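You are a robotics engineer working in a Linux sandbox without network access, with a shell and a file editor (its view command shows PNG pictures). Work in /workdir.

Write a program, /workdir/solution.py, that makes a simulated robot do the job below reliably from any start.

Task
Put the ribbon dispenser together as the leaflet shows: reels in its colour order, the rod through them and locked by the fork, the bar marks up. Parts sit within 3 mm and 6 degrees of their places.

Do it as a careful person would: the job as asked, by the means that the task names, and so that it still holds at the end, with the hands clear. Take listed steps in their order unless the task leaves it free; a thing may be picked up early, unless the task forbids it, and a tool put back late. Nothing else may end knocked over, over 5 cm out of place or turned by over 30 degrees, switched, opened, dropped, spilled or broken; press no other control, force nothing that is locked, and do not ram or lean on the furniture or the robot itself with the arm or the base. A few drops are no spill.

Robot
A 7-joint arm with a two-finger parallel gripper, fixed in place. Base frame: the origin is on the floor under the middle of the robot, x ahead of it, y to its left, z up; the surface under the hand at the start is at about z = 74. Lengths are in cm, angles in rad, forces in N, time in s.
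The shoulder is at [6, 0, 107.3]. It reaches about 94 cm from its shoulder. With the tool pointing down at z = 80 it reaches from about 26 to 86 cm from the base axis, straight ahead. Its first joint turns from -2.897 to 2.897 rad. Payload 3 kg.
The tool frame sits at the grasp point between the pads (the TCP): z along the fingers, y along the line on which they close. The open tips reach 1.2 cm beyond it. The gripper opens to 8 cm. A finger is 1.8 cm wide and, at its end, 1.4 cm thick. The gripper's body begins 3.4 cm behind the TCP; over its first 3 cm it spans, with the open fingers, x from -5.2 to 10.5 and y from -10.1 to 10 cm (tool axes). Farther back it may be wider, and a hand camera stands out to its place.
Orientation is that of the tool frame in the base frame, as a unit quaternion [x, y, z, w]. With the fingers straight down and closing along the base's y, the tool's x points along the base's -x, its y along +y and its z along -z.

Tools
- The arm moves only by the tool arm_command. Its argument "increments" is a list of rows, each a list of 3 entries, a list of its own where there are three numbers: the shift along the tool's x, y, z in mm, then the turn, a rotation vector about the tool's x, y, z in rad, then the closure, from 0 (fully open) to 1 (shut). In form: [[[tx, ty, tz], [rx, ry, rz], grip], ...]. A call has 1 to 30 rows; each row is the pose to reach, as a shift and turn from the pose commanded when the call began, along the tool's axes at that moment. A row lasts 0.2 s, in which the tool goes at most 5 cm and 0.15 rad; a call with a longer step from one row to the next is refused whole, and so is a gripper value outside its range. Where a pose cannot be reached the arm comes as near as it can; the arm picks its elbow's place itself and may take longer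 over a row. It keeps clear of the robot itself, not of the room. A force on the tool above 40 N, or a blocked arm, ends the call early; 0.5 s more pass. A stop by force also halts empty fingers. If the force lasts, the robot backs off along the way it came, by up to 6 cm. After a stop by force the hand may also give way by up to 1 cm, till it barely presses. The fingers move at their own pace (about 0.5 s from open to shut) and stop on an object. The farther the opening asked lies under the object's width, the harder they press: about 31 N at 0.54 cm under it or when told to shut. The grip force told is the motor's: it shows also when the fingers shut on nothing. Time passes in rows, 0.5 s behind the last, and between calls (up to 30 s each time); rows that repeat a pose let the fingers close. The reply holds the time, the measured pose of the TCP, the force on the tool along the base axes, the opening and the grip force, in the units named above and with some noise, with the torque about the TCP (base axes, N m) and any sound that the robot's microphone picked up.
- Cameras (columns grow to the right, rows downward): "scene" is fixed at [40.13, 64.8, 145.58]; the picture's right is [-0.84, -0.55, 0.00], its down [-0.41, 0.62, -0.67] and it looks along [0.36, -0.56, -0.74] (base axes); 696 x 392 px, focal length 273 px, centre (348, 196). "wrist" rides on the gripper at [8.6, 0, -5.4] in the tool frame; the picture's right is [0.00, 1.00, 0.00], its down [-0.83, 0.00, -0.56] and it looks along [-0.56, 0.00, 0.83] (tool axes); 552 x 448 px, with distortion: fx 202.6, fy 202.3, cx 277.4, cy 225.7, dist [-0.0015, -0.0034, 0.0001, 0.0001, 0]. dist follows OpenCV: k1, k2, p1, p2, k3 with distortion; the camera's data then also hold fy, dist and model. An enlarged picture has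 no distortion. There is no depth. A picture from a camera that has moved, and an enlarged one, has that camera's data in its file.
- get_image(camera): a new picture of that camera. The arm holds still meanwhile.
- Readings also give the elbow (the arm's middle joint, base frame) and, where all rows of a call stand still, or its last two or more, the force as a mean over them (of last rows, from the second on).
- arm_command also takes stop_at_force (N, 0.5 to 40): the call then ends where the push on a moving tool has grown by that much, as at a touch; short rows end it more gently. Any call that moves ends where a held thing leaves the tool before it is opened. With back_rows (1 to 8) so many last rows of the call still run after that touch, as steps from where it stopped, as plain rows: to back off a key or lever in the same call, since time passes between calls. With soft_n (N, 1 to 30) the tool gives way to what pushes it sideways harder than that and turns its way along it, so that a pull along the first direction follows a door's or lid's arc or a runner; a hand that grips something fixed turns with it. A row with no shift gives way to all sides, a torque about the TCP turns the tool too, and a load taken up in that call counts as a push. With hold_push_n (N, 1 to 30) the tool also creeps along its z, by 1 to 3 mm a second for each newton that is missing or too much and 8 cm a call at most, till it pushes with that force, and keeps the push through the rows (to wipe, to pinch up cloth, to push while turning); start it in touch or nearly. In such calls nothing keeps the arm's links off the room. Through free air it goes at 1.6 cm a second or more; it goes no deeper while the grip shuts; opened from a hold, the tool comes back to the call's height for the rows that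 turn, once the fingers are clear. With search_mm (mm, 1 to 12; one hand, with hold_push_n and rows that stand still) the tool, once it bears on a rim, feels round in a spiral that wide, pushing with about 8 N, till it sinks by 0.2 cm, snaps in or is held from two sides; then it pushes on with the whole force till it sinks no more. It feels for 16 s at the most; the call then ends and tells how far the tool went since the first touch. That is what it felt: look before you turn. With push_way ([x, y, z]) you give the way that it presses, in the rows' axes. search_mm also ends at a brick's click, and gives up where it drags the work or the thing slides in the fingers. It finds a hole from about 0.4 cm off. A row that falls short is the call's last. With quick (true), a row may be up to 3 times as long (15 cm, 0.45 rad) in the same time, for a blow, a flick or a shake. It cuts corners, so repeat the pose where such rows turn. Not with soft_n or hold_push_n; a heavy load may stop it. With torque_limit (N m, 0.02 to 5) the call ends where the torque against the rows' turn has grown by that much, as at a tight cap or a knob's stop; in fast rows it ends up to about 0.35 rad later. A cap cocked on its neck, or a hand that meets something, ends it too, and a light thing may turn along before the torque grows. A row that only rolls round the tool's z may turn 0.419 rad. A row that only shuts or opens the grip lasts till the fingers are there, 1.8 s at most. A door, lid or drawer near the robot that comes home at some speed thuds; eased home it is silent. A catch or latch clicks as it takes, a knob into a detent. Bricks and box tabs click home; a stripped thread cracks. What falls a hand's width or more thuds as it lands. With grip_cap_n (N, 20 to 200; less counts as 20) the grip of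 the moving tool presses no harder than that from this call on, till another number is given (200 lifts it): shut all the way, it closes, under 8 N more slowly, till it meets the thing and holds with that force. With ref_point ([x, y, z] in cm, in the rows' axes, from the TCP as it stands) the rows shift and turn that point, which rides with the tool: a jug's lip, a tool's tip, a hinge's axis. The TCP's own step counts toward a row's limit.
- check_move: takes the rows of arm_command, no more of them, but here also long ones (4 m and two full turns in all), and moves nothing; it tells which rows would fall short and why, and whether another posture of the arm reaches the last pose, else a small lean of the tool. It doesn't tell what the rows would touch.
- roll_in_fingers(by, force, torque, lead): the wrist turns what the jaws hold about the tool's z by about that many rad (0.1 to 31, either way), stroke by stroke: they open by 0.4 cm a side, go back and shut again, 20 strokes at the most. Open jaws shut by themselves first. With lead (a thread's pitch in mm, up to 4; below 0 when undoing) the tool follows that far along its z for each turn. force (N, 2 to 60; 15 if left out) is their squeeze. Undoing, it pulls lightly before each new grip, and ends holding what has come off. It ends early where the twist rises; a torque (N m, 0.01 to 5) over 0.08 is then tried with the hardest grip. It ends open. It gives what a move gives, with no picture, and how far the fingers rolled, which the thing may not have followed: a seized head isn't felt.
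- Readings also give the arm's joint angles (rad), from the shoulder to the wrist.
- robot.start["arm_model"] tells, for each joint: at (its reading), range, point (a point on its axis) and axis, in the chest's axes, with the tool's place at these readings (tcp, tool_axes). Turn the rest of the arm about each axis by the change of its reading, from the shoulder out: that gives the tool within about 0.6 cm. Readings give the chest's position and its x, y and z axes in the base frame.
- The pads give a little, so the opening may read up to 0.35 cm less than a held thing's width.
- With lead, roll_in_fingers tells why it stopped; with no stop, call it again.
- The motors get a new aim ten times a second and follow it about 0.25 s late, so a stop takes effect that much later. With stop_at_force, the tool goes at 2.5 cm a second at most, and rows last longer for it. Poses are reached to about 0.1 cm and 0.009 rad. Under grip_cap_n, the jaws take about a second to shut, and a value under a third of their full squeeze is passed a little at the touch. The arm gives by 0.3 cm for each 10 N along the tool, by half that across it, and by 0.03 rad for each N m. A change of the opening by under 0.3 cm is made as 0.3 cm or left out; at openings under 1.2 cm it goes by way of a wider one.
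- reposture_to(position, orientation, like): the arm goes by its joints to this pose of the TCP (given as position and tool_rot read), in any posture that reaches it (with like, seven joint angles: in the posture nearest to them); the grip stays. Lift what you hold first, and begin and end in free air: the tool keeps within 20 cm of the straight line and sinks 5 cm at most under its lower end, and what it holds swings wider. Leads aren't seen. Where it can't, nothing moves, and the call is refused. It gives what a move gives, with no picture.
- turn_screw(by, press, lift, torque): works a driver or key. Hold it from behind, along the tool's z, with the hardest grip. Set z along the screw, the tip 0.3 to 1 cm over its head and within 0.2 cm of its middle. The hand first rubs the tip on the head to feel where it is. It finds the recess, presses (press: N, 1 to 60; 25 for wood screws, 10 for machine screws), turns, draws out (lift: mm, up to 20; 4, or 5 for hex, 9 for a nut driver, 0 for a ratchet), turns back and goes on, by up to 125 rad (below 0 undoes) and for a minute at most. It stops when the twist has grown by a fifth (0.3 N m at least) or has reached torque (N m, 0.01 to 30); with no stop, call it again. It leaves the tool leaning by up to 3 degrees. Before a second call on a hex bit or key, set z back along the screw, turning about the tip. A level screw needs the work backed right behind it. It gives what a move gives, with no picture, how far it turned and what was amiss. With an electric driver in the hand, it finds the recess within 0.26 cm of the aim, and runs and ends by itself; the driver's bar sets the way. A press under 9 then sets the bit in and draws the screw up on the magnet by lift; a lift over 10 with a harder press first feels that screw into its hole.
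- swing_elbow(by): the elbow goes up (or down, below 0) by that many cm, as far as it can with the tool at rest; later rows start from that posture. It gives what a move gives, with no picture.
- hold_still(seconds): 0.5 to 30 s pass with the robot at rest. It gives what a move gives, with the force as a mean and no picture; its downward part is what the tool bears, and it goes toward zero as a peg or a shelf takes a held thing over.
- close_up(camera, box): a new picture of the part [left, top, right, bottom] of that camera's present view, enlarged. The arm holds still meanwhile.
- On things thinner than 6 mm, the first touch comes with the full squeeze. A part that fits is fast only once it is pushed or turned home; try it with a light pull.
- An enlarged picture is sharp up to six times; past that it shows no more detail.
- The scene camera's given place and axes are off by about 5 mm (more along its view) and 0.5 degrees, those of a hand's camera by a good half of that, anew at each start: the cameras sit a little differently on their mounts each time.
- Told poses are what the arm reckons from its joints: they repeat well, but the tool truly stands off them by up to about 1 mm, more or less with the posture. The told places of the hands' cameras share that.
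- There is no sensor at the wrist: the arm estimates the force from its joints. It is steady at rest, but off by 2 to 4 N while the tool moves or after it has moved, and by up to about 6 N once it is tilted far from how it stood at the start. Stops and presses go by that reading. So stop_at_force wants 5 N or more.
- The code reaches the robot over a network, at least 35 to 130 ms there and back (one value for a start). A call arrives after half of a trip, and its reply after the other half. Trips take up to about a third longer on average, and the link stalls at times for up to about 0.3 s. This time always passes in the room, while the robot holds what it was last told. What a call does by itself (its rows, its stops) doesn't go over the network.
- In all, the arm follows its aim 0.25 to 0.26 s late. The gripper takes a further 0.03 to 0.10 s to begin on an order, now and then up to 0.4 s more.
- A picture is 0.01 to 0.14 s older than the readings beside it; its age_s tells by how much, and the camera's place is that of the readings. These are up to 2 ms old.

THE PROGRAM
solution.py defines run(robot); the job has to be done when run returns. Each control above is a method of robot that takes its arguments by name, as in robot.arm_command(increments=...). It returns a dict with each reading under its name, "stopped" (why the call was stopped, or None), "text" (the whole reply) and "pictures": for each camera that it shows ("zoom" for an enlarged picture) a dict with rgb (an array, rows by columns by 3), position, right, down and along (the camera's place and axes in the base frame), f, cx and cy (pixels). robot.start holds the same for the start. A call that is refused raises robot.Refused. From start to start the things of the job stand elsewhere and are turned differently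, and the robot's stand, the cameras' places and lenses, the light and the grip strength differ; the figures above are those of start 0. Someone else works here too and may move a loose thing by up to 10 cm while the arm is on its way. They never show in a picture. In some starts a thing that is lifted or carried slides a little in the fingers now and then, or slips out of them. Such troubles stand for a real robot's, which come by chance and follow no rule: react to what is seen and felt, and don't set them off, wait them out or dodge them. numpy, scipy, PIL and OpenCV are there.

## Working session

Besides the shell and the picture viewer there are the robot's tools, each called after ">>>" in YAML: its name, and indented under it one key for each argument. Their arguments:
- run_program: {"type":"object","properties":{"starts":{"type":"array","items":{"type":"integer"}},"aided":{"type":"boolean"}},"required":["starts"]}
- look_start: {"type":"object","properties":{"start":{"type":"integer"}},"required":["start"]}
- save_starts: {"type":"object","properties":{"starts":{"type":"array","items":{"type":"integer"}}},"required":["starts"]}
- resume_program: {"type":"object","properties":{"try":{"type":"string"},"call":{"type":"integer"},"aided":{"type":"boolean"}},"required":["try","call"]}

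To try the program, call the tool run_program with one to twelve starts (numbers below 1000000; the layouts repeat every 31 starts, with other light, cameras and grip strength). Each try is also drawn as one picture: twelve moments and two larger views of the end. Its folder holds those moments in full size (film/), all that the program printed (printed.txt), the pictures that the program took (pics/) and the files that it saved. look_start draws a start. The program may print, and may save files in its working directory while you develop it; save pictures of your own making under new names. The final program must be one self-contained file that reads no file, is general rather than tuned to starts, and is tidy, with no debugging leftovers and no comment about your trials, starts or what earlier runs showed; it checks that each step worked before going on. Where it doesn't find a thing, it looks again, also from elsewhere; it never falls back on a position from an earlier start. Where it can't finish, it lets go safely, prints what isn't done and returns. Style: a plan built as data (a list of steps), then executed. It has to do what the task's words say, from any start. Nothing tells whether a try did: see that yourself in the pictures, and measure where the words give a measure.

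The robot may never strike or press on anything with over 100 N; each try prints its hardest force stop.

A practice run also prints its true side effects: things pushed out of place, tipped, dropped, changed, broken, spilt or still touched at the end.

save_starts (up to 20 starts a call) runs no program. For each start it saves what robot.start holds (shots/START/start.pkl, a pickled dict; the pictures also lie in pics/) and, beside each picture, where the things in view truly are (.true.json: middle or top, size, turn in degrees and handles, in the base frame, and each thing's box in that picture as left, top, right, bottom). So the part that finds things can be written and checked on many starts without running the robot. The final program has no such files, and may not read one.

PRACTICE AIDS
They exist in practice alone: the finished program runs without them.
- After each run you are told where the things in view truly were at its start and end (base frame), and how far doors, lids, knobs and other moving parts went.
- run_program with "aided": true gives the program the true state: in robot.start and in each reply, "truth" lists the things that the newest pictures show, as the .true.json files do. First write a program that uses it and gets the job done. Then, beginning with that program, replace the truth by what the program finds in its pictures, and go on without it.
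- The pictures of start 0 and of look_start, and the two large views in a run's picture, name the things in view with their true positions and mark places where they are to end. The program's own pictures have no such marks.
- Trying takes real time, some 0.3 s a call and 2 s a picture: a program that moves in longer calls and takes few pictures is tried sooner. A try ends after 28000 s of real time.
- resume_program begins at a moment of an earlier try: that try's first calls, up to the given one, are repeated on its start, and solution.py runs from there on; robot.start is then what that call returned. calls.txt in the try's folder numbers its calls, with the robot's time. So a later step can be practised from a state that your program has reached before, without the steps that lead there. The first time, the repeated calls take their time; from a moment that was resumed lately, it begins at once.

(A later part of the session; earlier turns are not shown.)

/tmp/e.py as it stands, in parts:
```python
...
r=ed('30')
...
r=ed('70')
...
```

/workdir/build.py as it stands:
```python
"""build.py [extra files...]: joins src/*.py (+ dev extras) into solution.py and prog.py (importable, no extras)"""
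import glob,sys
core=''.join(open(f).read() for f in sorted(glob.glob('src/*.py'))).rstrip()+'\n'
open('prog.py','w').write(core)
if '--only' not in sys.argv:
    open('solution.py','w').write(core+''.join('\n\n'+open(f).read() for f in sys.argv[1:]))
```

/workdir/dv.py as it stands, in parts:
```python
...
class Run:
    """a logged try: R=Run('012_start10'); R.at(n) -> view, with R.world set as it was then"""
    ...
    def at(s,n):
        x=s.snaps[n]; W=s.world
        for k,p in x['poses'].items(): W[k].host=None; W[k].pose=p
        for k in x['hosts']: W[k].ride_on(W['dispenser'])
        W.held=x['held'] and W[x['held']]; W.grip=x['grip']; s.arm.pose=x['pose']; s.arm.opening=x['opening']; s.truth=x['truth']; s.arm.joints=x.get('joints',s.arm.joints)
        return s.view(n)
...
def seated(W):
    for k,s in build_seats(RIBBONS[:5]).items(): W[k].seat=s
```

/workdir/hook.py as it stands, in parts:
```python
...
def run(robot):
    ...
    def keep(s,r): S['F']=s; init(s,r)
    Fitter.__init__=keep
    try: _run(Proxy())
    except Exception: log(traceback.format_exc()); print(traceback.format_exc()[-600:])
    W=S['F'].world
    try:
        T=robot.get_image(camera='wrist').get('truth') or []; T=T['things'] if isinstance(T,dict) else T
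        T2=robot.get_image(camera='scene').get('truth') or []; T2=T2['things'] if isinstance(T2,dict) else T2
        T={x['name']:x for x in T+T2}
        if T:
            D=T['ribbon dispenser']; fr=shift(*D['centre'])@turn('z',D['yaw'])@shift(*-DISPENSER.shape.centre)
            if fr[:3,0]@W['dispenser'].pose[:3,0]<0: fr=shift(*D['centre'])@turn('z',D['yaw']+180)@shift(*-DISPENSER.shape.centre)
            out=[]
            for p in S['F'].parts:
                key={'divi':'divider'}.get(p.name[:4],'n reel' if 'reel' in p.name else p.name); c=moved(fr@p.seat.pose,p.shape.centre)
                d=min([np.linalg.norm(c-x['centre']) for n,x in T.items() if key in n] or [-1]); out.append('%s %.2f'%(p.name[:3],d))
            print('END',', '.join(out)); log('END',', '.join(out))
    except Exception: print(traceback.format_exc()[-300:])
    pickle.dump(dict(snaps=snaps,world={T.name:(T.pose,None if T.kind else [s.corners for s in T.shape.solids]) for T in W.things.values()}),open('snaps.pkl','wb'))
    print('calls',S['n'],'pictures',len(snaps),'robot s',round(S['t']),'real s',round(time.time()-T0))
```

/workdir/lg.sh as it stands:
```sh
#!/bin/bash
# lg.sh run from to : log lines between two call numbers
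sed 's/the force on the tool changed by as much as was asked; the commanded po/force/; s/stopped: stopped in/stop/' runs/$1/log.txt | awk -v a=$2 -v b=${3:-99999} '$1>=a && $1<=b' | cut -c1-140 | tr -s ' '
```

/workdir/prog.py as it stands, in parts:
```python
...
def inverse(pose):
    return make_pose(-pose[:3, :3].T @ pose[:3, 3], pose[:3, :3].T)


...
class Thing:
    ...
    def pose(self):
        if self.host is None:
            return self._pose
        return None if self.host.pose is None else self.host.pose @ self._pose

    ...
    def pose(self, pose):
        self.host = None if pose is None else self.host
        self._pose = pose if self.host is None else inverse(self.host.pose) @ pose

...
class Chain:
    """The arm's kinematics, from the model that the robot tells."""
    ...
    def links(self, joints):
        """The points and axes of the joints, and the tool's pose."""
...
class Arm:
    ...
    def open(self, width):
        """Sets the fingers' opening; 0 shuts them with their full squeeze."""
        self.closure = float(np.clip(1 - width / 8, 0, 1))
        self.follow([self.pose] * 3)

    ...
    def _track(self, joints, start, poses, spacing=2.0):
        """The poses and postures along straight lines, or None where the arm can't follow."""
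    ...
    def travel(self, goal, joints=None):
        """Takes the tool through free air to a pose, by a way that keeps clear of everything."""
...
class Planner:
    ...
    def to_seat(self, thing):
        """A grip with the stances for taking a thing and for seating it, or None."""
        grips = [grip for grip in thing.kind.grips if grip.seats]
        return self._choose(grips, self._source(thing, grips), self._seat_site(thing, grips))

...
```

>>> run_program:
  starts: [2,5,8,9,11,13,14,15,16,17,18,19]
  aided: true

```text
start 2: the program ran to its end; ended at 1016 s after 545 calls; force stops 0; side effects: none; picture: runs/016_start2/film.png
truly, at the start (base frame, cm): ribbon dispenser middle [48.0, 46.5, 77.2], turned 40.0 degrees; ribbon reel middle [30.2, 57.8, 77.2], turned -45.0 degrees; ribbon reel middle [41.1, 60.5, 77.2], turned -45.0 degrees; ribbon reel middle [26.7, 74.2, 75.1], turned 1.0 degrees; ribbon reel middle [19.6, 67.6, 75.1], turned -89.0 degrees; ribbon reel middle [37.0, 64.6, 77.2], turned -45.0 degrees; reel divider middle [72.2, 39.7, 76.8], turned -47.0 degrees; reel divider middle [74.6, 37.1, 76.8], turned -47.0 degrees; reel divider middle [77.0, 34.6, 76.8], turned -47.0 degrees; reel divider middle [79.4, 32.0, 76.8], turned -47.0 degrees; reel rod middle [72.2, 24.1, 76.8], turned -47.0 degrees; locking fork middle [80.4, 21.5, 75.2], turned -15.0 degrees; measuring bar middle [59.3, 21.5, 74.7], turned -18.0 degrees; purple ribbon reel middle [34.3, 53.7, 77.2], turned -45.0 degrees; reel tray middle [33.6, 61.2, 74.8], turned -45.0 degrees
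truly, at the end (base frame, cm): ribbon dispenser middle [40.7, 39.3, 77.2], turned 30.0 degrees; ribbon reel middle [34.9, 37.2, 78.0], turned 30.0 degrees; ribbon reel middle [37.8, 38.8, 78.0], turned -150.0 degrees; ribbon reel middle [40.6, 40.5, 78.1], turned -150.0 degrees; ribbon reel middle [43.5, 42.2, 78.0], turned -150.0 degrees; ribbon reel middle [46.6, 43.9, 78.0], turned 30.0 degrees; reel divider middle [36.3, 38.0, 77.4], turned 30.0 degrees; reel divider middle [39.3, 39.7, 77.4], turned 30.0 degrees; reel divider middle [42.2, 41.4, 77.4], turned -150.0 degrees; reel divider middle [45.1, 43.1, 77.4], turned 30.0 degrees; reel rod middle [41.2, 40.8, 78.0], turned 30.0 degrees; locking fork middle [32.6, 35.8, 79.6], turned 30.0 degrees; measuring bar middle [43.5, 35.7, 76.1], turned 30.0 degrees; purple ribbon reel middle [34.3, 53.7, 77.2], turned -45.0 degrees
fit the yellow reel: the yellow reel has slid in the fingers
Done.
END div 10.19, div 6.79, div 3.39, div 0.03, red 13.58, pin 10.18, yel 6.78, gre 3.38, blu 0.04, rod 0.10, for 0.05, bar 0.02
calls 543 pictures 150 robot s 1016 real s 1156

start 5: the program ran to its end; ended at 1100 s after 585 calls; force stops 0; side effects: none; picture: runs/016_start5/film.png
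truly, at the start (base frame, cm): ribbon dispenser middle [38.8, 47.9, 77.2], turned -122.0 degrees; ribbon reel middle [23.1, 64.8, 77.2], turned -45.0 degrees; ribbon reel middle [34.0, 67.5, 77.2], turned -45.0 degrees; ribbon reel middle [21.0, 82.9, 75.1], turned -81.0 degrees; ribbon reel middle [12.8, 74.5, 75.1], turned -101.0 degrees; ribbon reel middle [29.9, 71.6, 77.2], turned -45.0 degrees; reel divider middle [66.2, 47.8, 76.8], turned -44.0 degrees; reel divider middle [68.7, 45.4, 76.8], turned -44.0 degrees; reel divider middle [71.3, 42.9, 76.8], turned -44.0 degrees; reel divider middle [73.8, 40.5, 76.8], turned -44.0 degrees; reel rod middle [66.9, 32.3, 76.8], turned -44.0 degrees; locking fork middle [78.0, 27.8, 75.2], turned -54.0 degrees; measuring bar middle [59.5, 21.9, 74.7], turned -7.0 degrees
truly, at the end (base frame, cm): ribbon dispenser middle [41.5, 52.1, 77.2], turned -122.0 degrees; ribbon reel middle [45.7, 56.8, 78.0], turned 58.0 degrees; ribbon reel middle [43.9, 53.9, 78.0], turned 58.0 degrees; ribbon reel middle [42.1, 51.0, 78.1], turned -122.0 degrees; ribbon reel middle [40.3, 48.0, 78.0], turned 58.0 degrees; ribbon reel middle [38.5, 45.1, 78.0], turned 58.0 degrees; reel divider middle [44.9, 55.3, 77.4], turned -122.0 degrees; reel divider middle [43.1, 52.4, 77.4], turned 58.0 degrees; reel divider middle [41.2, 49.5, 77.4], turned 58.0 degrees; reel divider middle [39.4, 46.7, 77.4], turned 58.0 degrees; reel rod middle [41.8, 50.5, 78.0], turned -122.0 degrees; locking fork middle [47.1, 58.9, 79.6], turned 57.0 degrees; measuring bar middle [37.4, 53.9, 76.1], turned 58.0 degrees; purple ribbon reel middle [27.3, 60.8, 77.2], turned -45.0 degrees
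fit the divider 4: the divider 4 has slipped out of the fingers
fit the fork: the fork has slipped out of the fingers
fit the bar: the bar has slipped out of the fingers
Done.
END div 10.17, div 6.77, div 3.37, div 0.04, red 13.70, pin 10.30, yel 6.90, gre 3.50, blu 0.14, rod 0.12, for 0.09, bar 0.11
calls 583 pictures 151 robot s 1100 real s 1192

start 8: the program ran to its end; ended at 733 s after 412 calls; force stops 0; side effects: none; picture: runs/016_start8/film.png
truly, at the start (base frame, cm): ribbon dispenser middle [55.6, 5.9, 77.2], turned -19.0 degrees; ribbon reel middle [55.2, 30.8, 77.2], turned -106.0 degrees; ribbon reel middle [62.7, 22.6, 77.2], turned -106.0 degrees; ribbon reel middle [66.0, 33.7, 77.2], turned -106.0 degrees; ribbon reel middle [62.3, 40.7, 75.4], turned 74.0 degrees; ribbon reel middle [64.4, 28.1, 77.2], turned -106.0 degrees; reel divider middle [75.7, -13.0, 76.8], turned -90.0 degrees; reel divider middle [75.7, -16.5, 76.8], turned -90.0 degrees; reel divider middle [75.7, -20.0, 76.8], turned -90.0 degrees; reel divider middle [75.7, -23.5, 76.8], turned -90.0 degrees; reel rod middle [63.0, -29.3, 75.1], turned -100.0 degrees; locking fork middle [75.7, -28.0, 77.4], turned -90.0 degrees; measuring bar middle [53.1, -21.7, 74.7], turned 39.0 degrees; parts board middle [71.5, -23.5, 75.6], turned -90.0 degrees
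truly, at the end (base frame, cm): ribbon dispenser middle [51.0, 7.3, 77.2], turned -19.0 degrees; ribbon reel middle [45.5, 10.3, 78.0], turned -19.0 degrees; ribbon reel middle [48.7, 9.2, 78.0], turned 161.0 degrees; ribbon reel middle [52.0, 8.1, 78.0], turned -19.0 degrees; ribbon reel middle [55.1, 7.1, 78.0], turned 161.0 degrees; ribbon reel middle [58.4, 6.0, 78.0], turned -19.0 degrees; reel divider middle [47.0, 9.8, 77.4], turned -18.0 degrees; reel divider middle [50.3, 8.7, 77.4], turned 162.0 degrees; reel divider middle [53.5, 7.6, 77.4], turned 162.0 degrees; reel divider middle [56.7, 6.5, 77.4], turned -19.0 degrees; reel rod middle [52.4, 7.9, 78.0], turned -19.0 degrees; locking fork middle [42.9, 11.1, 79.6], turned -19.0 degrees; measuring bar middle [50.1, 2.8, 76.1], turned 161.0 degrees; purple ribbon reel middle [53.5, 25.3, 77.2], turned -106.0 degrees
Done.
END div 10.12, div 6.72, div 3.33, div 0.08, red 13.60, pin 10.20, yel 6.80, gre 3.40, blu 0.12, rod 0.06, for 0.16, bar 0.02
calls 410 pictures 120 robot s 733 real s 862

start 9: the program ran to its end; ended at 830 s after 453 calls; force stops 0; side effects: none; picture: runs/016_start9/film.png
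truly, at the start (base frame, cm): ribbon dispenser middle [42.9, 49.4, 77.2], turned 44.0 degrees; ribbon reel middle [26.7, 61.3, 77.2], turned -45.0 degrees; ribbon reel middle [37.5, 64.0, 77.2], turned -45.0 degrees; ribbon reel middle [22.1, 75.5, 75.1], turned 76.0 degrees; ribbon reel middle [17.0, 68.5, 75.4], turned 135.0 degrees; ribbon reel middle [33.4, 68.1, 77.2], turned -45.0 degrees; reel divider middle [68.9, 42.1, 76.8], turned -43.0 degrees; reel divider middle [71.4, 39.7, 76.8], turned -43.0 degrees; reel divider middle [74.0, 37.3, 76.8], turned -43.0 degrees; reel divider middle [76.5, 34.9, 76.8], turned -43.0 degrees; reel rod middle [69.7, 26.6, 76.8], turned -43.0 degrees; locking fork middle [76.2, 26.5, 75.2], turned -49.0 degrees; measuring bar middle [64.0, 15.0, 74.7], turned 10.0 degrees; purple ribbon reel middle [30.8, 57.2, 77.2], turned -45.0 degrees; reel tray middle [30.1, 64.7, 74.8], turned -45.0 degrees
truly, at the end (base frame, cm): ribbon dispenser middle [36.4, 41.6, 77.2], turned 34.0 degrees; ribbon reel middle [30.7, 39.0, 78.0], turned 34.0 degrees; ribbon reel middle [33.5, 40.9, 78.0], turned -146.0 degrees; ribbon reel middle [36.3, 42.9, 78.1], turned 34.0 degrees; ribbon reel middle [39.2, 44.8, 78.1], turned 34.0 degrees; ribbon reel middle [42.0, 46.7, 78.0], turned 34.0 degrees; reel divider middle [32.1, 40.0, 77.4], turned 34.0 degrees; reel divider middle [34.9, 41.9, 77.4], turned 34.0 degrees; reel divider middle [37.8, 43.8, 77.4], turned -146.0 degrees; reel divider middle [40.5, 45.7, 77.4], turned 34.0 degrees; reel rod middle [36.8, 43.1, 78.0], turned 34.0 degrees; locking fork middle [28.5, 37.6, 79.6], turned 34.0 degrees; measuring bar middle [39.5, 38.2, 76.1], turned 34.0 degrees; purple ribbon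 reel middle [30.8, 57.3, 77.2], turned -45.0 degrees
Done.
END div 10.17, div 6.77, div 3.37, div 0.05, red 13.67, pin 10.27, yel 6.87, gre 3.47, blu 0.08, rod 0.09, for 0.04, bar 0.05
calls 451 pictures 123 robot s 830 real s 1011

start 11: the program ran to its end; ended at 784 s after 426 calls; force stops 0; side effects: none; picture: runs/016_start11/film.png
truly, at the start (base frame, cm): ribbon dispenser middle [46.6, 49.5, 77.2], turned 73.0 degrees; ribbon reel middle [20.9, 67.4, 77.2], turned -72.0 degrees; ribbon reel middle [31.8, 64.9, 77.2], turned -72.0 degrees; ribbon reel middle [28.3, 75.9, 77.2], turned -72.0 degrees; ribbon reel middle [19.1, 73.0, 77.2], turned -72.0 degrees; ribbon reel middle [30.0, 70.4, 77.2], turned -72.0 degrees; reel divider middle [66.3, 47.9, 76.8], turned -45.0 degrees; reel divider middle [68.7, 45.4, 76.8], turned -45.0 degrees; reel divider middle [71.2, 42.9, 76.8], turned -45.0 degrees; reel divider middle [73.7, 40.4, 76.8], turned -45.0 degrees; reel rod middle [79.1, 25.8, 74.9], turned -134.0 degrees; locking fork middle [71.8, 34.0, 75.2], turned 147.0 degrees; measuring bar middle [60.0, 19.5, 74.7], turned -141.0 degrees; purple ribbon reel middle [22.7, 61.9, 77.2], turned -72.0 degrees
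truly, at the end (base frame, cm): ribbon dispenser middle [41.8, 39.7, 77.2], turned 82.0 degrees; ribbon reel middle [39.9, 33.8, 78.0], turned -98.0 degrees; ribbon reel middle [40.4, 37.1, 78.0], turned -98.0 degrees; ribbon reel middle [40.8, 40.5, 78.0], turned 82.0 degrees; ribbon reel middle [41.2, 43.7, 78.1], turned 82.0 degrees; ribbon reel middle [41.7, 47.3, 78.0], turned -98.0 degrees; reel divider middle [40.2, 35.3, 77.4], turned -98.0 degrees; reel divider middle [40.6, 38.7, 77.4], turned 81.0 degrees; reel divider middle [41.1, 42.1, 77.4], turned -98.0 degrees; reel divider middle [41.5, 45.5, 77.4], turned -97.0 degrees; reel rod middle [40.9, 41.0, 78.0], turned 82.0 degrees; locking fork middle [39.6, 31.1, 79.6], turned 83.0 degrees; measuring bar middle [46.3, 39.7, 76.1], turned -98.0 degrees; purple ribbon reel middle [22.7, 61.9, 77.2], turned -72.0 degrees
fit the rod: the rod has slipped out of the fingers
Done.
END div 10.18, div 6.78, div 3.38, div 0.05, red 13.69, pin 10.29, yel 6.89, gre 3.49, blu 0.13, rod 0.08, for 0.10, bar 0.08
calls 424 pictures 119 robot s 784 real s 1004

start 13: the program ran to its end; ended at 849 s after 478 calls; force stops 0; side effects: none; picture: runs/016_start13/film.png
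truly, at the start (base frame, cm): ribbon dispenser middle [65.8, -6.4, 77.2], turned -41.0 degrees; ribbon reel middle [57.2, 19.5, 77.2], turned -90.0 degrees; ribbon reel middle [66.8, 13.7, 77.2], turned -90.0 degrees; ribbon reel middle [66.8, 25.3, 77.2], turned -90.0 degrees; ribbon reel middle [57.2, 33.3, 75.1], turned 101.0 degrees; ribbon reel middle [66.8, 19.5, 77.2], turned -90.0 degrees; reel divider middle [76.7, -24.0, 76.8], turned -94.0 degrees; reel divider middle [76.4, -27.5, 76.8], turned -94.0 degrees; reel divider middle [76.2, -31.0, 76.8], turned -94.0 degrees; reel divider middle [76.0, -34.5, 76.8], turned -94.0 degrees; reel rod middle [65.2, -34.6, 76.8], turned -94.0 degrees; locking fork middle [70.5, -48.2, 74.8], turned 86.0 degrees; measuring bar middle [50.8, -36.9, 74.7], turned -88.0 degrees; purple ribbon reel middle [57.2, 13.7, 77.2], turned -90.0 degrees; reel tray middle [62.0, 19.5, 74.8], turned -90.0 degrees
truly, at the end (base frame, cm): ribbon dispenser middle [59.9, -5.0, 77.2], turned -60.0 degrees; ribbon reel middle [57.8, 0.8, 78.0], turned 120.0 degrees; ribbon reel middle [59.4, -2.0, 78.0], turned -61.0 degrees; ribbon reel middle [61.1, -5.1, 78.0], turned 120.0 degrees; ribbon reel middle [62.9, -8.1, 78.0], turned 120.0 degrees; ribbon reel middle [64.5, -10.9, 78.0], turned -60.0 degrees; reel divider middle [58.6, -0.6, 77.4], turned 120.0 degrees; reel divider middle [60.3, -3.5, 77.4], turned 120.0 degrees; reel divider middle [62.0, -6.5, 77.4], turned -60.0 degrees; reel divider middle [63.7, -9.4, 77.4], turned -60.0 degrees; reel rod middle [61.4, -5.5, 78.0], turned -60.0 degrees; locking fork middle [56.4, 3.2, 79.6], turned -60.0 degrees; measuring bar middle [56.2, -7.8, 76.1], turned -60.0 degrees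; purple ribbon reel middle [57.3, 13.7, 77.2], turned -90.0 degrees; reel tray middle [62.1, 19.5, 74.8], turned -90.0 degrees
fit the fork: the fingers didn't close on the fork
Done.
END div 10.19, div 6.79, div 3.39, div 0.03, red 12.85, pin 10.18, yel 6.78, gre 3.38, blu 0.04, rod 0.10, for 0.08, bar 0.09
calls 476 pictures 135 robot s 848 real s 996

start 14: the program ran to its end; ended at 827 s after 460 calls; force stops 0; side effects: none; picture: runs/016_start14/film.png
truly, at the start (base frame, cm): ribbon dispenser middle [44.0, 50.8, 77.2], turned -172.0 degrees; ribbon reel middle [23.1, 64.8, 77.2], turned -45.0 degrees; ribbon reel middle [34.0, 67.5, 77.2], turned -45.0 degrees; ribbon reel middle [25.8, 75.7, 77.2], turned -45.0 degrees; ribbon reel middle [17.7, 79.9, 75.1], turned 18.0 degrees; ribbon reel middle [29.9, 71.6, 77.2], turned -45.0 degrees; reel divider middle [67.7, 47.0, 76.8], turned -50.0 degrees; reel divider middle [69.9, 44.3, 76.8], turned -50.0 degrees; reel divider middle [72.2, 41.6, 76.8], turned -50.0 degrees; reel divider middle [74.4, 39.0, 76.8], turned -50.0 degrees; reel rod middle [66.7, 31.5, 76.8], turned -50.0 degrees; locking fork middle [75.5, 31.2, 76.2], turned -138.0 degrees; measuring bar middle [57.9, 22.1, 74.7], turned -26.0 degrees; parts board middle [71.2, 36.3, 75.6], turned -50.0 degrees; purple ribbon reel middle [27.2, 60.7, 77.2], turned -45.0 degrees
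truly, at the end (base frame, cm): ribbon dispenser middle [44.0, 50.8, 77.2], turned -172.0 degrees; ribbon reel middle [50.4, 50.6, 78.0], turned 8.0 degrees; ribbon reel middle [47.1, 50.1, 78.0], turned 8.0 degrees; ribbon reel middle [43.6, 49.6, 78.0], turned 8.0 degrees; ribbon reel middle [40.3, 49.1, 78.0], turned 8.0 degrees; ribbon reel middle [37.0, 48.6, 78.0], turned 8.0 degrees; reel divider middle [48.7, 50.3, 77.4], turned 8.0 degrees; reel divider middle [45.3, 49.8, 77.4], turned -172.0 degrees; reel divider middle [41.9, 49.3, 77.4], turned -172.0 degrees; reel divider middle [38.6, 48.8, 77.4], turned -172.0 degrees; reel rod middle [43.0, 49.5, 78.0], turned -172.0 degrees; locking fork middle [52.9, 51.0, 79.6], turned -172.0 degrees; measuring bar middle [42.8, 55.1, 76.1], turned -172.0 degrees; purple ribbon reel middle [27.2, 60.7, 77.2], turned -45.0 degrees
fit the fork: the fork is no longer where it was
Done.
END div 10.10, div 6.70, div 3.30, div 0.19, red 13.41, pin 10.01, yel 6.61, gre 3.22, blu 0.23, rod 0.12, for 0.07, bar 0.12
calls 458 pictures 132 robot s 827 real s 923

start 15: the program ran to its end; ended at 738 s after 412 calls; force stops 0; side effects: none; picture: runs/016_start15/film.png
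truly, at the start (base frame, cm): ribbon dispenser middle [61.1, 15.6, 77.2], turned 142.0 degrees; ribbon reel middle [57.2, 39.5, 77.2], turned -90.0 degrees; ribbon reel middle [66.8, 33.7, 77.2], turned -90.0 degrees; ribbon reel middle [67.8, 53.7, 75.1], turned -106.0 degrees; ribbon reel middle [57.2, 45.3, 77.2], turned -90.0 degrees; ribbon reel middle [66.8, 39.5, 77.2], turned -90.0 degrees; reel divider middle [75.9, -4.9, 76.8], turned -92.0 degrees; reel divider middle [75.8, -8.4, 76.8], turned -92.0 degrees; reel divider middle [75.8, -11.9, 76.8], turned -92.0 degrees; reel divider middle [75.7, -15.4, 76.8], turned -92.0 degrees; reel rod middle [64.9, -15.9, 76.8], turned -92.0 degrees; locking fork middle [68.7, -27.6, 75.2], turned 178.0 degrees; measuring bar middle [50.5, -6.4, 74.7], turned -111.0 degrees; parts board middle [71.5, -15.3, 75.6], turned -92.0 degrees
truly, at the end (base frame, cm): ribbon dispenser middle [61.1, 15.6, 77.2], turned 142.0 degrees; ribbon reel middle [65.3, 10.9, 78.0], turned -38.0 degrees; ribbon reel middle [62.7, 13.0, 78.0], turned 142.0 degrees; ribbon reel middle [59.9, 15.1, 78.1], turned -38.0 degrees; ribbon reel middle [57.3, 17.1, 78.0], turned 142.0 degrees; ribbon reel middle [54.6, 19.2, 78.0], turned -38.0 degrees; reel divider middle [64.0, 11.9, 77.4], turned 142.0 degrees; reel divider middle [61.3, 14.0, 77.4], turned -37.0 degrees; reel divider middle [58.6, 16.2, 77.4], turned 143.0 degrees; reel divider middle [55.9, 18.2, 77.4], turned 142.0 degrees; reel rod middle [59.5, 15.5, 78.0], turned 142.0 degrees; locking fork middle [67.4, 9.3, 79.6], turned 142.0 degrees; measuring bar middle [63.4, 19.5, 76.1], turned 142.0 degrees; purple ribbon reel middle [57.2, 33.7, 77.2], turned -90.0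 degrees
fit the divider 2: the divider 2 has slid in the fingers
Done.
END div 10.17, div 6.77, div 3.37, div 0.09, red 13.51, pin 10.11, yel 6.71, gre 3.32, blu 0.13, rod 0.11, for 0.07, bar 0.06
calls 410 pictures 120 robot s 738 real s 860

start 16: the program ran to its end; ended at 799 s after 441 calls; force stops 1, the hardest at 40 N; side effects: none; picture: runs/016_start16/film.png
truly, at the start (base frame, cm): ribbon dispenser middle [58.1, 8.4, 77.2], turned 129.0 degrees; ribbon reel middle [57.2, 34.5, 77.2], turned -90.0 degrees; ribbon reel middle [66.8, 28.7, 77.2], turned -90.0 degrees; ribbon reel middle [66.8, 40.3, 77.2], turned -90.0 degrees; ribbon reel middle [60.7, 48.5, 75.1], turned -177.0 degrees; ribbon reel middle [66.8, 34.5, 77.2], turned -90.0 degrees; reel divider middle [75.7, -8.3, 76.8], turned -92.0 degrees; reel divider middle [75.6, -11.8, 76.8], turned -92.0 degrees; reel divider middle [75.5, -15.3, 76.8], turned -92.0 degrees; reel divider middle [75.4, -18.8, 76.8], turned -92.0 degrees; reel rod middle [64.6, -19.3, 76.8], turned -92.0 degrees; locking fork middle [69.1, -22.9, 75.2], turned -87.0 degrees; measuring bar middle [51.1, -16.4, 74.7], turned -22.0 degrees
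truly, at the end (base frame, cm): ribbon dispenser middle [58.1, 8.4, 77.2], turned 129.0 degrees; ribbon reel middle [61.1, 2.9, 78.0], turned -51.0 degrees; ribbon reel middle [59.0, 5.5, 78.0], turned -51.0 degrees; ribbon reel middle [56.9, 8.1, 78.0], turned 129.0 degrees; ribbon reel middle [54.8, 10.8, 78.1], turned 129.0 degrees; ribbon reel middle [52.6, 13.4, 78.0], turned 129.0 degrees; reel divider middle [60.1, 4.2, 77.4], turned 129.0 degrees; reel divider middle [57.9, 6.9, 77.4], turned 129.0 degrees; reel divider middle [55.8, 9.4, 77.4], turned 129.0 degrees; reel divider middle [53.7, 12.2, 77.4], turned 129.0 degrees; reel rod middle [56.4, 8.6, 78.0], turned 129.0 degrees; locking fork middle [62.7, 0.9, 79.6], turned 129.0 degrees; measuring bar middle [61.2, 11.7, 76.1], turned 129.0 degrees; purple ribbon reel middle [57.3, 28.7, 77.2], turned -90.0 degrees
fit the rod: the rod is no longer where it was
fit the fork: the fork doesn't lie in the hand as it should
Done.
END div 10.20, div 6.80, div 3.40, div 0.04, red 13.52, pin 10.12, yel 6.72, gre 3.32, blu 0.10, rod 0.19, for 0.10, bar 0.05
calls 439 pictures 130 robot s 799 real s 950

start 17: the program ran to its end; ended at 759 s after 417 calls; force stops 1, the hardest at 40 N; side effects: none; picture: runs/016_start17/film.png
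truly, at the start (base frame, cm): ribbon dispenser middle [39.4, 44.2, 77.2], turned 18.0 degrees; ribbon reel middle [19.6, 65.2, 77.2], turned -49.0 degrees; ribbon reel middle [39.8, 66.9, 75.1], turned 63.0 degrees; ribbon reel middle [17.9, 79.3, 75.4], turned 131.0 degrees; ribbon reel middle [15.8, 69.5, 77.2], turned -49.0 degrees; ribbon reel middle [26.8, 71.5, 77.2], turned -49.0 degrees; reel divider middle [67.3, 46.0, 76.8], turned -47.0 degrees; reel divider middle [69.6, 43.5, 76.8], turned -47.0 degrees; reel divider middle [72.0, 40.9, 76.8], turned -47.0 degrees; reel divider middle [74.4, 38.3, 76.8], turned -47.0 degrees; reel rod middle [67.0, 30.5, 76.8], turned -47.0 degrees; locking fork middle [77.4, 35.0, 77.4], turned -47.0 degrees; measuring bar middle [54.7, 24.7, 74.7], turned -114.0 degrees
truly, at the end (base frame, cm): ribbon dispenser middle [39.3, 44.2, 77.2], turned 18.0 degrees; ribbon reel middle [33.1, 43.4, 78.0], turned -162.0 degrees; ribbon reel middle [36.3, 44.4, 78.1], turned 18.0 degrees; ribbon reel middle [39.7, 45.5, 78.1], turned 18.0 degrees; ribbon reel middle [42.9, 46.5, 78.0], turned -162.0 degrees; ribbon reel middle [46.1, 47.5, 78.0], turned -162.0 degrees; reel divider middle [34.7, 43.9, 77.4], turned 18.0 degrees; reel divider middle [38.0, 44.9, 77.4], turned -162.0 degrees; reel divider middle [41.2, 45.9, 77.4], turned -163.0 degrees; reel divider middle [44.4, 47.0, 77.4], turned 17.0 degrees; reel rod middle [40.2, 45.6, 78.0], turned 17.0 degrees; locking fork middle [30.6, 42.5, 79.6], turned 18.0 degrees; measuring bar middle [41.3, 40.1, 76.1], turned -163.0 degrees; purple ribbon reel middle [23.5, 60.8, 77.2], turned -49.0 degrees
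Done.
END div 10.19, div 6.79, div 3.39, div 0.02, red 13.66, pin 10.26, yel 6.86, gre 3.46, blu 0.07, rod 0.20, for 0.03, bar 0.02
calls 415 pictures 117 robot s 758 real s 865

start 18: the program ran to its end; ended at 2346 s after 1253 calls; force stops 0; side effects: none; picture: runs/016_start18/film.png
truly, at the start (base frame, cm): ribbon dispenser middle [49.0, 39.6, 77.2], turned -126.0 degrees; ribbon reel middle [30.2, 57.8, 77.2], turned -45.0 degrees; ribbon reel middle [41.1, 60.5, 77.2], turned -45.0 degrees; ribbon reel middle [26.1, 75.1, 75.1], turned 89.0 degrees; ribbon reel middle [17.5, 65.5, 75.1], turned -160.0 degrees; ribbon reel middle [37.0, 64.6, 77.2], turned -45.0 degrees; reel divider middle [73.3, 40.8, 76.8], turned -45.0 degrees; reel divider middle [75.8, 38.3, 76.8], turned -45.0 degrees; reel divider middle [78.3, 35.8, 76.8], turned -45.0 degrees; reel divider middle [80.8, 33.4, 76.8], turned -45.0 degrees; reel rod middle [73.7, 25.3, 76.8], turned -45.0 degrees; locking fork middle [80.8, 23.3, 75.2], turned 73.0 degrees; measuring bar middle [65.5, 14.7, 74.7], turned 69.0 degrees; purple ribbon reel middle [34.3, 53.7, 77.2], turned -45.0 degrees; reel tray middle [33.6, 61.2, 74.8], turned -45.0 degrees
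truly, at the end (base frame, cm): ribbon dispenser middle [50.2, 38.9, 77.2], turned -116.0 degrees; ribbon reel middle [53.9, 43.9, 78.0], turned -116.0 degrees; ribbon reel middle [52.7, 41.3, 78.0], turned 64.0 degrees; ribbon reel middle [51.1, 38.1, 78.0], turned -116.0 degrees; ribbon reel middle [49.4, 34.7, 78.1], turned -116.0 degrees; ribbon reel middle [47.9, 31.7, 78.0], turned -116.0 degrees; reel divider middle [53.2, 42.5, 77.4], turned -116.0 degrees; reel divider middle [51.7, 39.3, 77.4], turned -116.0 degrees; reel divider middle [50.2, 36.4, 77.4], turned -117.0 degrees; reel divider middle [48.7, 33.2, 77.4], turned 64.0 degrees; reel rod middle [50.6, 37.3, 78.0], turned -116.0 degrees; locking fork middle [55.1, 46.3, 79.6], turned 63.0 degrees; measuring bar middle [65.5, 14.7, 74.7], turned 69.0 degrees; purple ribbon reel middle [34.3, 53.7, 77.2], turned -45.0 degrees
fit the divider 3: the divider 3 is no longer where it was
fit the fork: a move was refused: it found no way there; nothing moved
fit the divider 1: the divider 1 is out of its place, and locked there
fit the divider 1: the divider 1 is not to be found
fit the divider 1: the divider 1 is not to be found
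fit the divider 1: the divider 1 is out of its place, and locked there
Not done: fit the divider 1; fit the divider 2; fit the divider 3; fit the divider 4; fit the red reel; fit the pink reel; fit the yellow reel; fit the green reel; fit the blue reel; fit the rod; fit the fork; fit the bar; centre the red reel; centre the pink reel; centre the yellow reel; centre the green reel; centre the blue reel
END div 10.26, div 6.86, div 3.46, div 0.10, red 13.65, pin 10.25, yel 6.85, gre 3.45, blu 0.06, rod 0.17, for 0.10, bar 32.32
calls 1246 pictures 420 robot s 2346 real s 2366

start 19: the program ran to its end; ended at 920 s after 515 calls; force stops 0; side effects: none; picture: runs/016_start19/film.png
truly, at the start (base frame, cm): ribbon dispenser middle [61.8, 8.2, 77.2], turned -138.0 degrees; ribbon reel middle [57.2, 34.5, 77.2], turned -90.0 degrees; ribbon reel middle [66.8, 28.7, 77.2], turned -90.0 degrees; ribbon reel middle [68.4, 49.2, 75.1], turned 135.0 degrees; ribbon reel middle [52.0, 48.6, 75.1], turned -95.0 degrees; ribbon reel middle [66.8, 34.5, 77.2], turned -90.0 degrees; reel divider middle [76.8, -9.9, 76.8], turned -95.0 degrees; reel divider middle [76.5, -13.4, 76.8], turned -95.0 degrees; reel divider middle [76.2, -16.9, 76.8], turned -95.0 degrees; reel divider middle [75.9, -20.4, 76.8], turned -95.0 degrees; reel rod middle [58.9, -24.9, 75.8], turned -48.0 degrees; locking fork middle [72.2, -22.2, 76.6], turned -41.0 degrees; measuring bar middle [52.4, -21.8, 74.7], turned 53.0 degrees
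truly, at the end (base frame, cm): ribbon dispenser middle [61.8, 8.1, 77.2], turned -138.0 degrees; ribbon reel middle [67.2, 11.5, 78.0], turned 42.0 degrees; ribbon reel middle [64.7, 9.2, 78.0], turned -138.0 degrees; ribbon reel middle [62.2, 7.0, 78.1], turned -138.0 degrees; ribbon reel middle [59.6, 4.6, 78.1], turned 42.0 degrees; ribbon reel middle [57.1, 2.4, 78.0], turned -138.0 degrees; reel divider middle [65.9, 10.3, 77.4], turned -138.0 degrees; reel divider middle [63.4, 8.0, 77.4], turned -138.0 degrees; reel divider middle [60.9, 5.8, 77.4], turned -138.0 degrees; reel divider middle [58.3, 3.5, 77.4], turned 42.0 degrees; reel rod middle [61.7, 6.5, 78.0], turned -138.0 degrees; locking fork middle [69.1, 13.2, 79.6], turned 42.0 degrees; measuring bar middle [58.4, 11.1, 76.1], turned -138.0 degrees; purple ribbon reel middle [57.3, 28.7, 77.2], turned -90.0 degrees
fit the fork: a move was refused: it found no way there; nothing moved
Done.
END div 10.15, div 6.75, div 3.35, div 0.05, red 13.48, pin 10.08, yel 6.68, gre 3.28, blu 0.12, rod 0.08, for 0.07, bar 0.11
calls 511 pictures 138 robot s 920 real s 993
```

```bash
cd /workdir && python3 - <<'E'
s=open('hook.py').read()
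s=s.replace("        T={x['name']:x for x in T+T2}\n","        T=T+T2\n").replace("D=T['ribbon dispenser']","D=[x for x in T if x['name']=='ribbon dispenser'][0]").replace("for n,x in T.items() if key in n]","for x in T if key in x['name']]")
open('hook.py','w').write(s)
E
grep -n "INSTALL fork" runs/016_start18/log.txt | head -1; ./lg.sh 016_start18 370 700 | cut -c1-120
```

```text
172: 415   787 INSTALL fork
 373 705 INSTALL blue reel
 378 715 find blue reel [47.9 31.69 78.08] err[ 0. -0.01 0.08] q0.70(e0.89)/5 [376, 378]
 378 715 misses [0.03 0.09 0.27] [ 0.09 -0.01 0.03]
 378 715 INSTALL rod
 382 721 find rod [73.83 25.29 76.75] err[ 0.13 -0.01 -0.05] q0.42(e0.69)/1 [380, 382]
 382 721 take w0.86 c0.0 0/-0 r0.92
 385 728 confirm [73.79 25.26 76.83] err[ 0.09 -0.04 0.03] q0.36(e0.60)
 389 736 took 0.74
 389 736 insert -0/0 r0.47
 392 740 grip [-0.07 0.03 -0.17] [-0. -0.2 -0. ] q0.43(e0.68) [0. 0.04 0.25]
 392 740 disp [50.96 37.86 74.03] yaw -116.40 q0.51(e0.74)
 394 744 grip [-0.17 0.03 -0.05] [-0. -0.2 -0.1] q0.47(e0.76) [0.1 0.2 0.06]
 399 756 INSTALL rod
 404 762 find rod [47.34 30.34 78.12] err[0.14 0.04 0.12] q0.47(e0.69)/1 [402, 404]
 404 762 misses [7.9 0.09 3.16] [7.9 0.06 0.07]
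 404 762 _press
 407 767 disp [51. 37.89 74.03] yaw -116.59 q0.54(e0.73)
 409 776 stop row 24: force [45.08, 26.05, 78.08] [-1.8, -0.4, 0.5]
 410 780 INSTALL rod
 415 787 find rod [50.77 37.41 78.04] err[0.17 0.11 0.04] q0.48(e0.74)/1 [413, 415]
 415 787 misses [0.01 0.03 0.18] [ 0.01 -0.03 -0. ]
 415 787 INSTALL fork
 421 798 find fork [80.87 23.27 75.27] err[ 0.07 -0.03 0.07] q0.26(e0.61)/2 [418, 421]
 421 798 _slide
 425 810 confirm [80.87 23.28 75.25] err[ 0.07 -0.02 0.05] q0.45(e0.77)
 426 814 stop row 15: force [81.16, 23.58, 77.35] [-2.1, 0.3, 1.4]
 428 822 INSTALL fork
 440 838 find fork [78.13 15.17 74.75] err[ 0.13 -0.03 -0.05] q0.44(e0.70)/2 [438, 440]
 440 838 _slide
 443 846 confirm [78.09 15.19 74.78] err[ 0.09 -0.01 -0.02] q0.41(e0.69)
 444 849 stop row 13: force [78.03, 15.85, 77.16] [-1.2, -0.1, 2.0]
 446 854 INSTALL fork
 456 869 find fork [76.68 15.55 74.65] err[0.08 0.05 0.05] q0.39(e0.64)/2 [454, 456]
 456 869 _slide
 459 876 confirm [76.69 15.54 74.65] err[0.09 0.04 0.05] q0.43(e0.71)
 460 880 stop row 14: force [76.52, 16.2, 76.56] [-0.2, -0.5, 1.2]
 462 884 INSTALL fork
 468 892 find fork [72.87 15.57 74.65] err[ 0.07 -0.03 0.05] q0.35(e0.61)/1 [465, 468]
 468 892 take w2.40 c0.5 -0/-0 r0.28
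 471 900 confirm [72.87 15.56 74.65] err[ 0.07 -0.04 0.05] q0.45(e0.69)
 475 909 took 2.30
 475 909 set down 0/0 r0.28 [47.44 9.55 75.5 ]
 478 917 stop row 15: force [47.5, 9.5, 75.46] [-1.4, 0.1, 1.6]
 480 920 INSTALL fork
 485 931 find fork [49.02 10.36 74.65] err[ 0.02 -0.04 0.05] q0.44(e0.67)/1 [483, 485]
 485 931 take w2.40 c0.8 30/-0 r0.10
 490 940 confirm [49.01 10.37 74.65] err[ 0.01 -0.03 0.05] q0.31(e0.61)
 494 948 took 2.32
 494 948 insert -60/-0 r0.45
 495 949 !! _insert a move was refused: it found no way there; nothing moved
 495 949 INSTALL fork
 495 949 insert -60/-0 r0.45
 496 951 !! _insert a move was refused: it found no way there; nothing moved
 496 951 INSTALL fork
 496 951 set down 30/-0 r0.10 [47.84 8.55 75.61]
 498 957 stop row 13: force [47.86, 8.53, 75.63] [-1.9, 0.4, 0.8]
 500 960 INSTALL fork
 506 968 find fork [49.34 10.12 74.65] err[0.04 0.02 0.05] q0.36(e0.61)/1 [504, 506]
 506 968 take w2.40 c0.8 30/-0 r0.10
 510 977 confirm [49.33 10.13 74.65] err[0.03 0.03 0.05] q0.40(e0.66)
 514 986 took 2.30
 514 986 insert -60/-0 r0.45
 515 987 !! _insert a move was refused: it found no way there; nothing moved
 515 987 INSTALL fork
 515 987 set down 30/-0 r0.10 [47.84 8.55 75.61]
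 517 992 stop row 13: force [47.92, 8.55, 75.66] [-2.1, 0.2, 0.3]
 519 995 INSTALL fork
 525 1004 find fork [48.97 10.44 74.65] err[0.07 0.04 0.05] q0.40(e0.65)/1 [523, 525]
 525 1004 take w2.40 c1.1 -50/0 r0.22
 529 1012 confirm [48.97 10.42 74.65] err[0.07 0.02 0.05] q0.61(e0.86)
 533 1020 took 2.32
 533 1020 insert 40/0 r0.44
 534 1022 !! _insert a move was refused: it found no way there; nothing moved
 534 1022 INSTALL fork
 534 1022 insert 40/0 r0.44
 534 1022 !! _insert a move was refused: it found no way there; nothing moved
 534 1022 INSTALL fork
 534 1022 set down -50/0 r0.22 [46.96 11.52 75.71]
 539 1034 stop row 14: force [47.01, 11.48, 75.68] [-2.4, 0.1, 0.6]
 541 1037 INSTALL fork
 547 1045 find fork [49.01 10.35 74.5 ] err[ 0.11 0.05 -0.1 ] q0.40(e0.65)/1 [545, 547]
 547 1045 take w2.40 c0.8 -1/-1 r0.29
 550 1054 confirm [48.97 10.32 74.57] err[ 0.07 0.02 -0.03] q0.43(e0.83)
 554 1063 took 2.32
 554 1063 set down 0/0 r0.45 [47.48 11.22 75.75]
 556 1067 stop row 15: force [47.48, 11.22, 75.6] [-1.0, 0.8, 1.7]
 558 1070 INSTALL fork
 563 1078 find fork [48.9 10.45 74.65] err[0.1 0.05 0.05] q0.50(e0.72)/1 [561, 563]
 563 1078 take w2.40 c0.8 30/0 r0.10
 567 1084 confirm [48.9 10.46 74.65] err[0.1 0.06 0.05] q0.39(e0.69)
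 571 1092 took 2.30
 571 1092 insert -60/-0 r0.45
 576 1102 grip [ 0.3 -0.01 -0.09] [-0.1 1.3 -0.1] q0.55(e0.77) [-0.07 -0.17 0.54]
 576 1102 disp [50.99 37.78 74.03] yaw -116.71 q0.37(e0.61)
 578 1104 grip [ 0.36 -0.01 -0.11] [-0.1 1.5 -0.1] q0.51(e0.81) [-0.01 -0.12 0.59]
 580 1106 stop row 3: forces [54.78, 45.38, 85.33] [-3.0, -1.0, 1.1]
 580 1106 feel round [54.78, 45.38, 85.33]
 581 1113 stop row 3: it sank and bears again, or is held from two sides; the commanded pose i [54.62, 45.41, 82.04] [-3
 581 1113 felt round [54.62, 45.41, 82.04] time_s: 1112.9 position: [54.62, 45.41, 82.04] tool_rot: [0.758, 0.467, 0.388
 583 1116 make_room
 583 1116 INSTALL divider 1
 594 1133 find divider 1 [62.1 64.63 76.24] err[ 8.9 22.13 -1.16] q0.13(e0.53)/5 [592, 594]
 594 1133 !! install the divider 1 is out of its place, and locked there
 594 1133 INSTALL divider 1
 598 1139 find divider 1 [62.1 64.61 76.3 ] err[ 8.9 22.11 -1.1 ] q0.13(e0.52)/7 [596, 598]
 598 1139 !! install the divider 1 is out of its place, and locked there
 598 1139 INSTALL divider 1
 602 1146 find divider 1 [62.07 64.64 76.32] err[ 8.87 22.14 -1.08] q0.13(e0.54)/7 [600, 602]
 602 1146 !! install the divider 1 is out of its place, and locked there
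 602 1146 INSTALL divider 1
 606 1152 find divider 1 [62.1 64.73 76.22] err[ 8.9 22.23 -1.18] q0.11(e0.48)/5 [604, 606]
 606 1152 !! install the divider 1 is out of its place, and locked there
 606 1152 INSTALL divider 1
 610 1158 not located divider 1 q0.09(e0.49)/5 in [608, 610]
 617 1170 stock, missing []
 622 1180 not located divider 1 q0.09(e0.43)/6 in [620, 622]
 631 1194 stock, missing []
 636 1207 not located divider 1 q0.11(e0.49)/5 in [634, 636]
 644 1219 stock, missing []
 648 1228 not located divider 1 q0.04(e0.38)/3 in [646, 648]
 655 1240 stock, missing []
 655 1240 !! find the divider 1 is not to be found
 655 1240 INSTALL divider 1
 660 1252 not located divider 1 q0.03(e0.39)/7 in [658, 660]
 669 1266 stock, missing []
 675 1281 not located divider 1 q0.11(e0.50)/7 in [672, 675]
 685 1296 stock, missing []
 690 1310 not located divider 1 q0.06(e0.42)/7 in [688, 690]
 697 1321 stock, missing []
```

```bash
cd /workdir && sed -n '494,500p;534,537p;572,586p' runs/016_start18/calls.txt | cut -c1-420; grep -n "refused" runs/016_start19/log.txt; ./lg.sh 016_start19 395 470
```

```text
494 947.9 s arm_command
495 949.4 s arm_command
496 951.0 s arm_command
497 953.5 s arm_command
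498 956.6 s arm_command
499 958.0 s arm_command
500 959.8 s arm_command
534 1021.6 s arm_command
535 1024.2 s reposture_to
536 1026.3 s reposture_to
537 1028.3 s reposture_to
572 1094.7 s arm_command
573 1096.9 s reposture_to
574 1099.1 s reposture_to
575 1102.4 s arm_command
576 1102.5 s get_image
577 1104.0 s arm_command
578 1104.1 s close_up
579 1105.1 s arm_command
580 1106.2 s arm_command
581 1112.9 s arm_command
582 1114.2 s arm_command
583 1116.0 s arm_command
584 1117.9 s reposture_to
585 1119.7 s reposture_to
586 1121.5 s reposture_to
177: 376   680 !! _insert a move was refused: it found no way there; nothing moved
180: 376   680 !! _insert a move was refused: it found no way there; nothing moved
 395 716 took 2.35
 395 716 insert -60/-0 r0.44
 400 725 grip [-0.01 -0. -0.08] [-0. 1.8 0. ] q0.91(e0.96) [ 0.03 -0.04 0.08]
 400 725 disp [62.09 6.88 74. ] yaw -137.76 q0.43(e0.65)
 402 726 grip [-0.07 -0. -0.05] [-0. 1.3 0. ] q0.90(e0.95) [0.02 0.07 0.04]
 406 734 INSTALL fork
 413 743 find fork [69.1 13.26 79.62] err[0. 0.06 0.02] q0.36(e0.62)/1 [411, 413]
 413 743 misses [0.02 0.02 0.02] [-0.01 0.01 0.02]
 413 743 INSTALL bar
 417 749 find bar [ 52.48 -21.75 74.7 ] err[ 0.08 0.05 -0. ] q0.38(e0.62)/1 [415, 417]
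 417 749 take w1.80 c0.0 -0/-0 r0.90
 420 755 confirm [ 52.46 -21.78 74.7 ] err[ 0.06 0.02 -0. ] q0.86(e0.93)
 424 763 took 1.71
 424 763 insert -0/-0 r0.20
 428 769 grip [-0.03 -0.02 -0.09] [-0.1 0. -0.1] q0.35(e0.85) [ 0.09 -0.02 0.04]
 428 769 disp [62.16 6.93 74. ] yaw -137.81 q0.43(e0.68)
 430 771 grip [-0.02 -0.03 -0.09] [-0.1 0.1 -0. ] q0.38(e0.89) [0.02 0.01 0.02]
 434 777 INSTALL bar
 439 788 find bar [58.43 11.12 76.11] err[0.03 0.02 0.01] q0.53(e0.73)/1 [437, 439]
 439 788 misses [0.01 0.05 0.13] [-0.02 0.05 0.01]
 439 788 INSTALL red reel
 443 794 find red reel [67.2 11.56 78.01] err[-0. 0.06 0.01] q0.80(e0.89)/1 [441, 443]
 443 794 misses [-0.01 0.06 0.59] [-0.05 -0.03 -0.01]
 443 794 INSTALL pink reel
 447 798 find pink reel [64.91 9.48 78.11] err[ 0.01 -0.02 0.11] q0.36(e0.62)/1 [445, 447]
 447 798 misses [0.09 0.38 0.3 ] [-0.38 0.01 0.09]
 447 798 _centre
 450 802 confirm [64.92 9.5 78.07] err[ 0.02 -0. 0.07] q0.58(e0.86)
 456 812 INSTALL pink reel
 461 818 find pink reel [64.68 9.22 78.17] err[-0.02 0.02 0.17] q0.29(e0.59)/3 [459, 461]
 461 818 misses [0.15 0.03 0.48] [-0.02 -0.02 0.15]
 461 818 _press
 464 826 disp [62.15 6.92 74. ] yaw -137.95 q0.01(e0.26)
 466 832 stop row 6: forces [64.71, 9.21, 81.9] [-0.8, 0.4, 1.6]
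 467 834 INSTALL pink reel
```

```bash
cd /workdir && cat > /tmp/r4.py <<'E'
import sys; sys.path.insert(0,'/workdir')
from dv import *
for run,n in [('016_start18',490),('016_start18',529),('016_start18',567),('016_start19',372)]:
    R=Run(run); W=R.world; seated(W); n=max(k for k in R.snaps if k<=n); R.at(n); T=W['fork']; A=R.arm; print(run,n,A.joints,A.pose[:3,3])
    g,a,b=R.planner.to_seat(T)
    W.held=T; W.grip=inverse(g.tool); A.opening=2.3; print(' stance',a.joints,b.joints,b.path[0][:3,3])
    def line(*p,**k):
        w=A._track(A.joints,A.pose,p); A.pose,A.joints=w[-1]; print('  line',A.pose[:3,3],A.joints); return True
    def rep(goal,j):
        count=int(np.abs(j-A.joints)[:6].max())+1
        for q in np.linspace(A.joints,j,count+1)[1:]: t=A.chain.links(q)[2]; print('  repo',t[:3,3],q,'tool z',t[:3,2])
        A.pose,A.joints=goal,j; return True
    A.line=line; A._reposture=rep
    A.travel(b.path[0],b.joints)
E
python3 /tmp/r4.py
```

```text
016_start18 490 [ 0.295  0.288 -0.009  2.505  2.47   0.208 -2.695] [47.18  9.26 80.07]
 stance [ 0.287  0.289  0.     2.501  2.48   0.2   -2.704] [0.727 0.511 0.    1.996 2.398 0.497 0.482] [54.76  45.379 87.659]
  line [47.18  9.26 86.07] [ 0.215  0.101  0.127  2.585  2.17   0.109 -2.347]
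  repo [54.756 45.362 90.66 ] [0.723 0.45  0.013 2.01  2.35  0.457 0.538] tool z [ 0.386  0.775 -0.5  ]
  line [54.76  45.379 87.659] [0.727 0.511 0.    1.997 2.399 0.497 0.481]
016_start18 529 [0.014 0.293 0.007 2.604 1.899 0.768 0.3  ] [47.81  8.48 80.21]
 stance [ 0.209  0.268  0.     2.562  1.706  0.387 -2.49 ] [0.727 0.511 0.    1.996 2.398 0.497 0.482] [54.76  45.379 87.659]
  repo [54.759 45.379 87.659] [0.727 0.511 0.    1.996 2.398 0.497 0.482] tool z [ 0.385  0.776 -0.5  ]
016_start18 567 [ 1.18   0.522 -0.487  2.656  1.059 -0.3    0.216] [46.96 11.51 80.17]
 stance [ 1.197  0.532 -0.5    2.65   1.076 -0.29   0.209] [0.727 0.511 0.    1.996 2.398 0.497 0.482] [54.76  45.379 87.659]
  line [46.96  11.51  87.659] [ 1.96   0.633 -1.252  2.727  1.127  0.103  0.213]
  repo [37.398 21.326 79.463] [ 1.359  0.292 -0.603  2.661  1.846  0.302  0.288] tool z [ 0.123  0.308 -0.943]
  repo [39.264 36.22  94.659] [ 0.757 -0.05   0.046  2.596  2.564  0.501  0.364] tool z [ 0.385  0.776 -0.5  ]
  line [54.76  45.379 87.659] [ 0.727  0.511 -0.     1.996  2.398  0.497  0.482]
016_start19 371 [ 1.03   0.407 -0.028  2.297  2.559  0.103 -2.632] [35.01 38.37 80.05]
 stance [ 0.999  0.407  0.     2.289  2.591  0.09  -2.675] [0.133 0.454 0.    2.108 2.154 0.628 0.556] [68.39  12.641 87.633]
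  line [35.01 38.37 86.05] [ 0.83   0.256  0.217  2.349  2.328 -0.026 -2.401]
  repo [68.377 12.632 90.63 ] [0.134 0.387 0.006 2.127 2.105 0.598 0.62 ] tool z [ 0.643  0.581 -0.5  ]
  line [68.39  12.641 87.633] [0.133 0.454 0.    2.109 2.154 0.628 0.555]
```

```bash
cd /workdir && cat > /tmp/probe.py <<'E'
def run(robot):
    np.set_printoptions(precision=2,suppress=True,linewidth=200)
    C=Chain(robot.start); cur=[np.array(robot.start['joint angles'])]
    def go(q,like=True):
        p=C.links(np.array(q))[2]
        try: r=robot.reposture_to(position=p[:3,3].tolist(),like=list(map(float,q)),orientation=Rotation.from_matrix(p[:3,:3]).as_quat().tolist())
        except robot.Refused as e: print('   refused',np.array(q),p[:3,3],str(e)[:50]); return False
        cur[0]=np.array(r['joint angles']); print('   ok',np.array(q),'dev',np.abs(cur[0]-q).max().round(2),r['stopped']); return True
    def creep(q,n):
        for x in np.linspace(cur[0],q,n+1)[1:]:
            if not go(x): return False
        return True
    A=np.array([0.215,0.0,0.127,2.485,2.17,0.109,-2.347]); B=np.array([0.723,0.35,0.013,1.91,2.35,0.457,0.538])
    print('to A'); creep(A,4)
    print('direct')
    if not go(B):
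        print('halves')
        if not creep(B,2): print('eighths'); creep(B,8)
    print('back direct'); go(A)
    print('roll only'); creep(A,4); go(A+(0,0,0,0,0,0,2.9))
    A2=np.array([0.215,0.101,0.127,2.585,2.17,0.109,-2.347]); B2=np.array([0.723,0.45,0.013,2.01,2.35,0.457,0.538])
    print('low'); creep(A2,4); go(B2) or creep(B2,2) or creep(B2,6)
E
python3 build.py /tmp/probe.py
```

```text
(no output)
```

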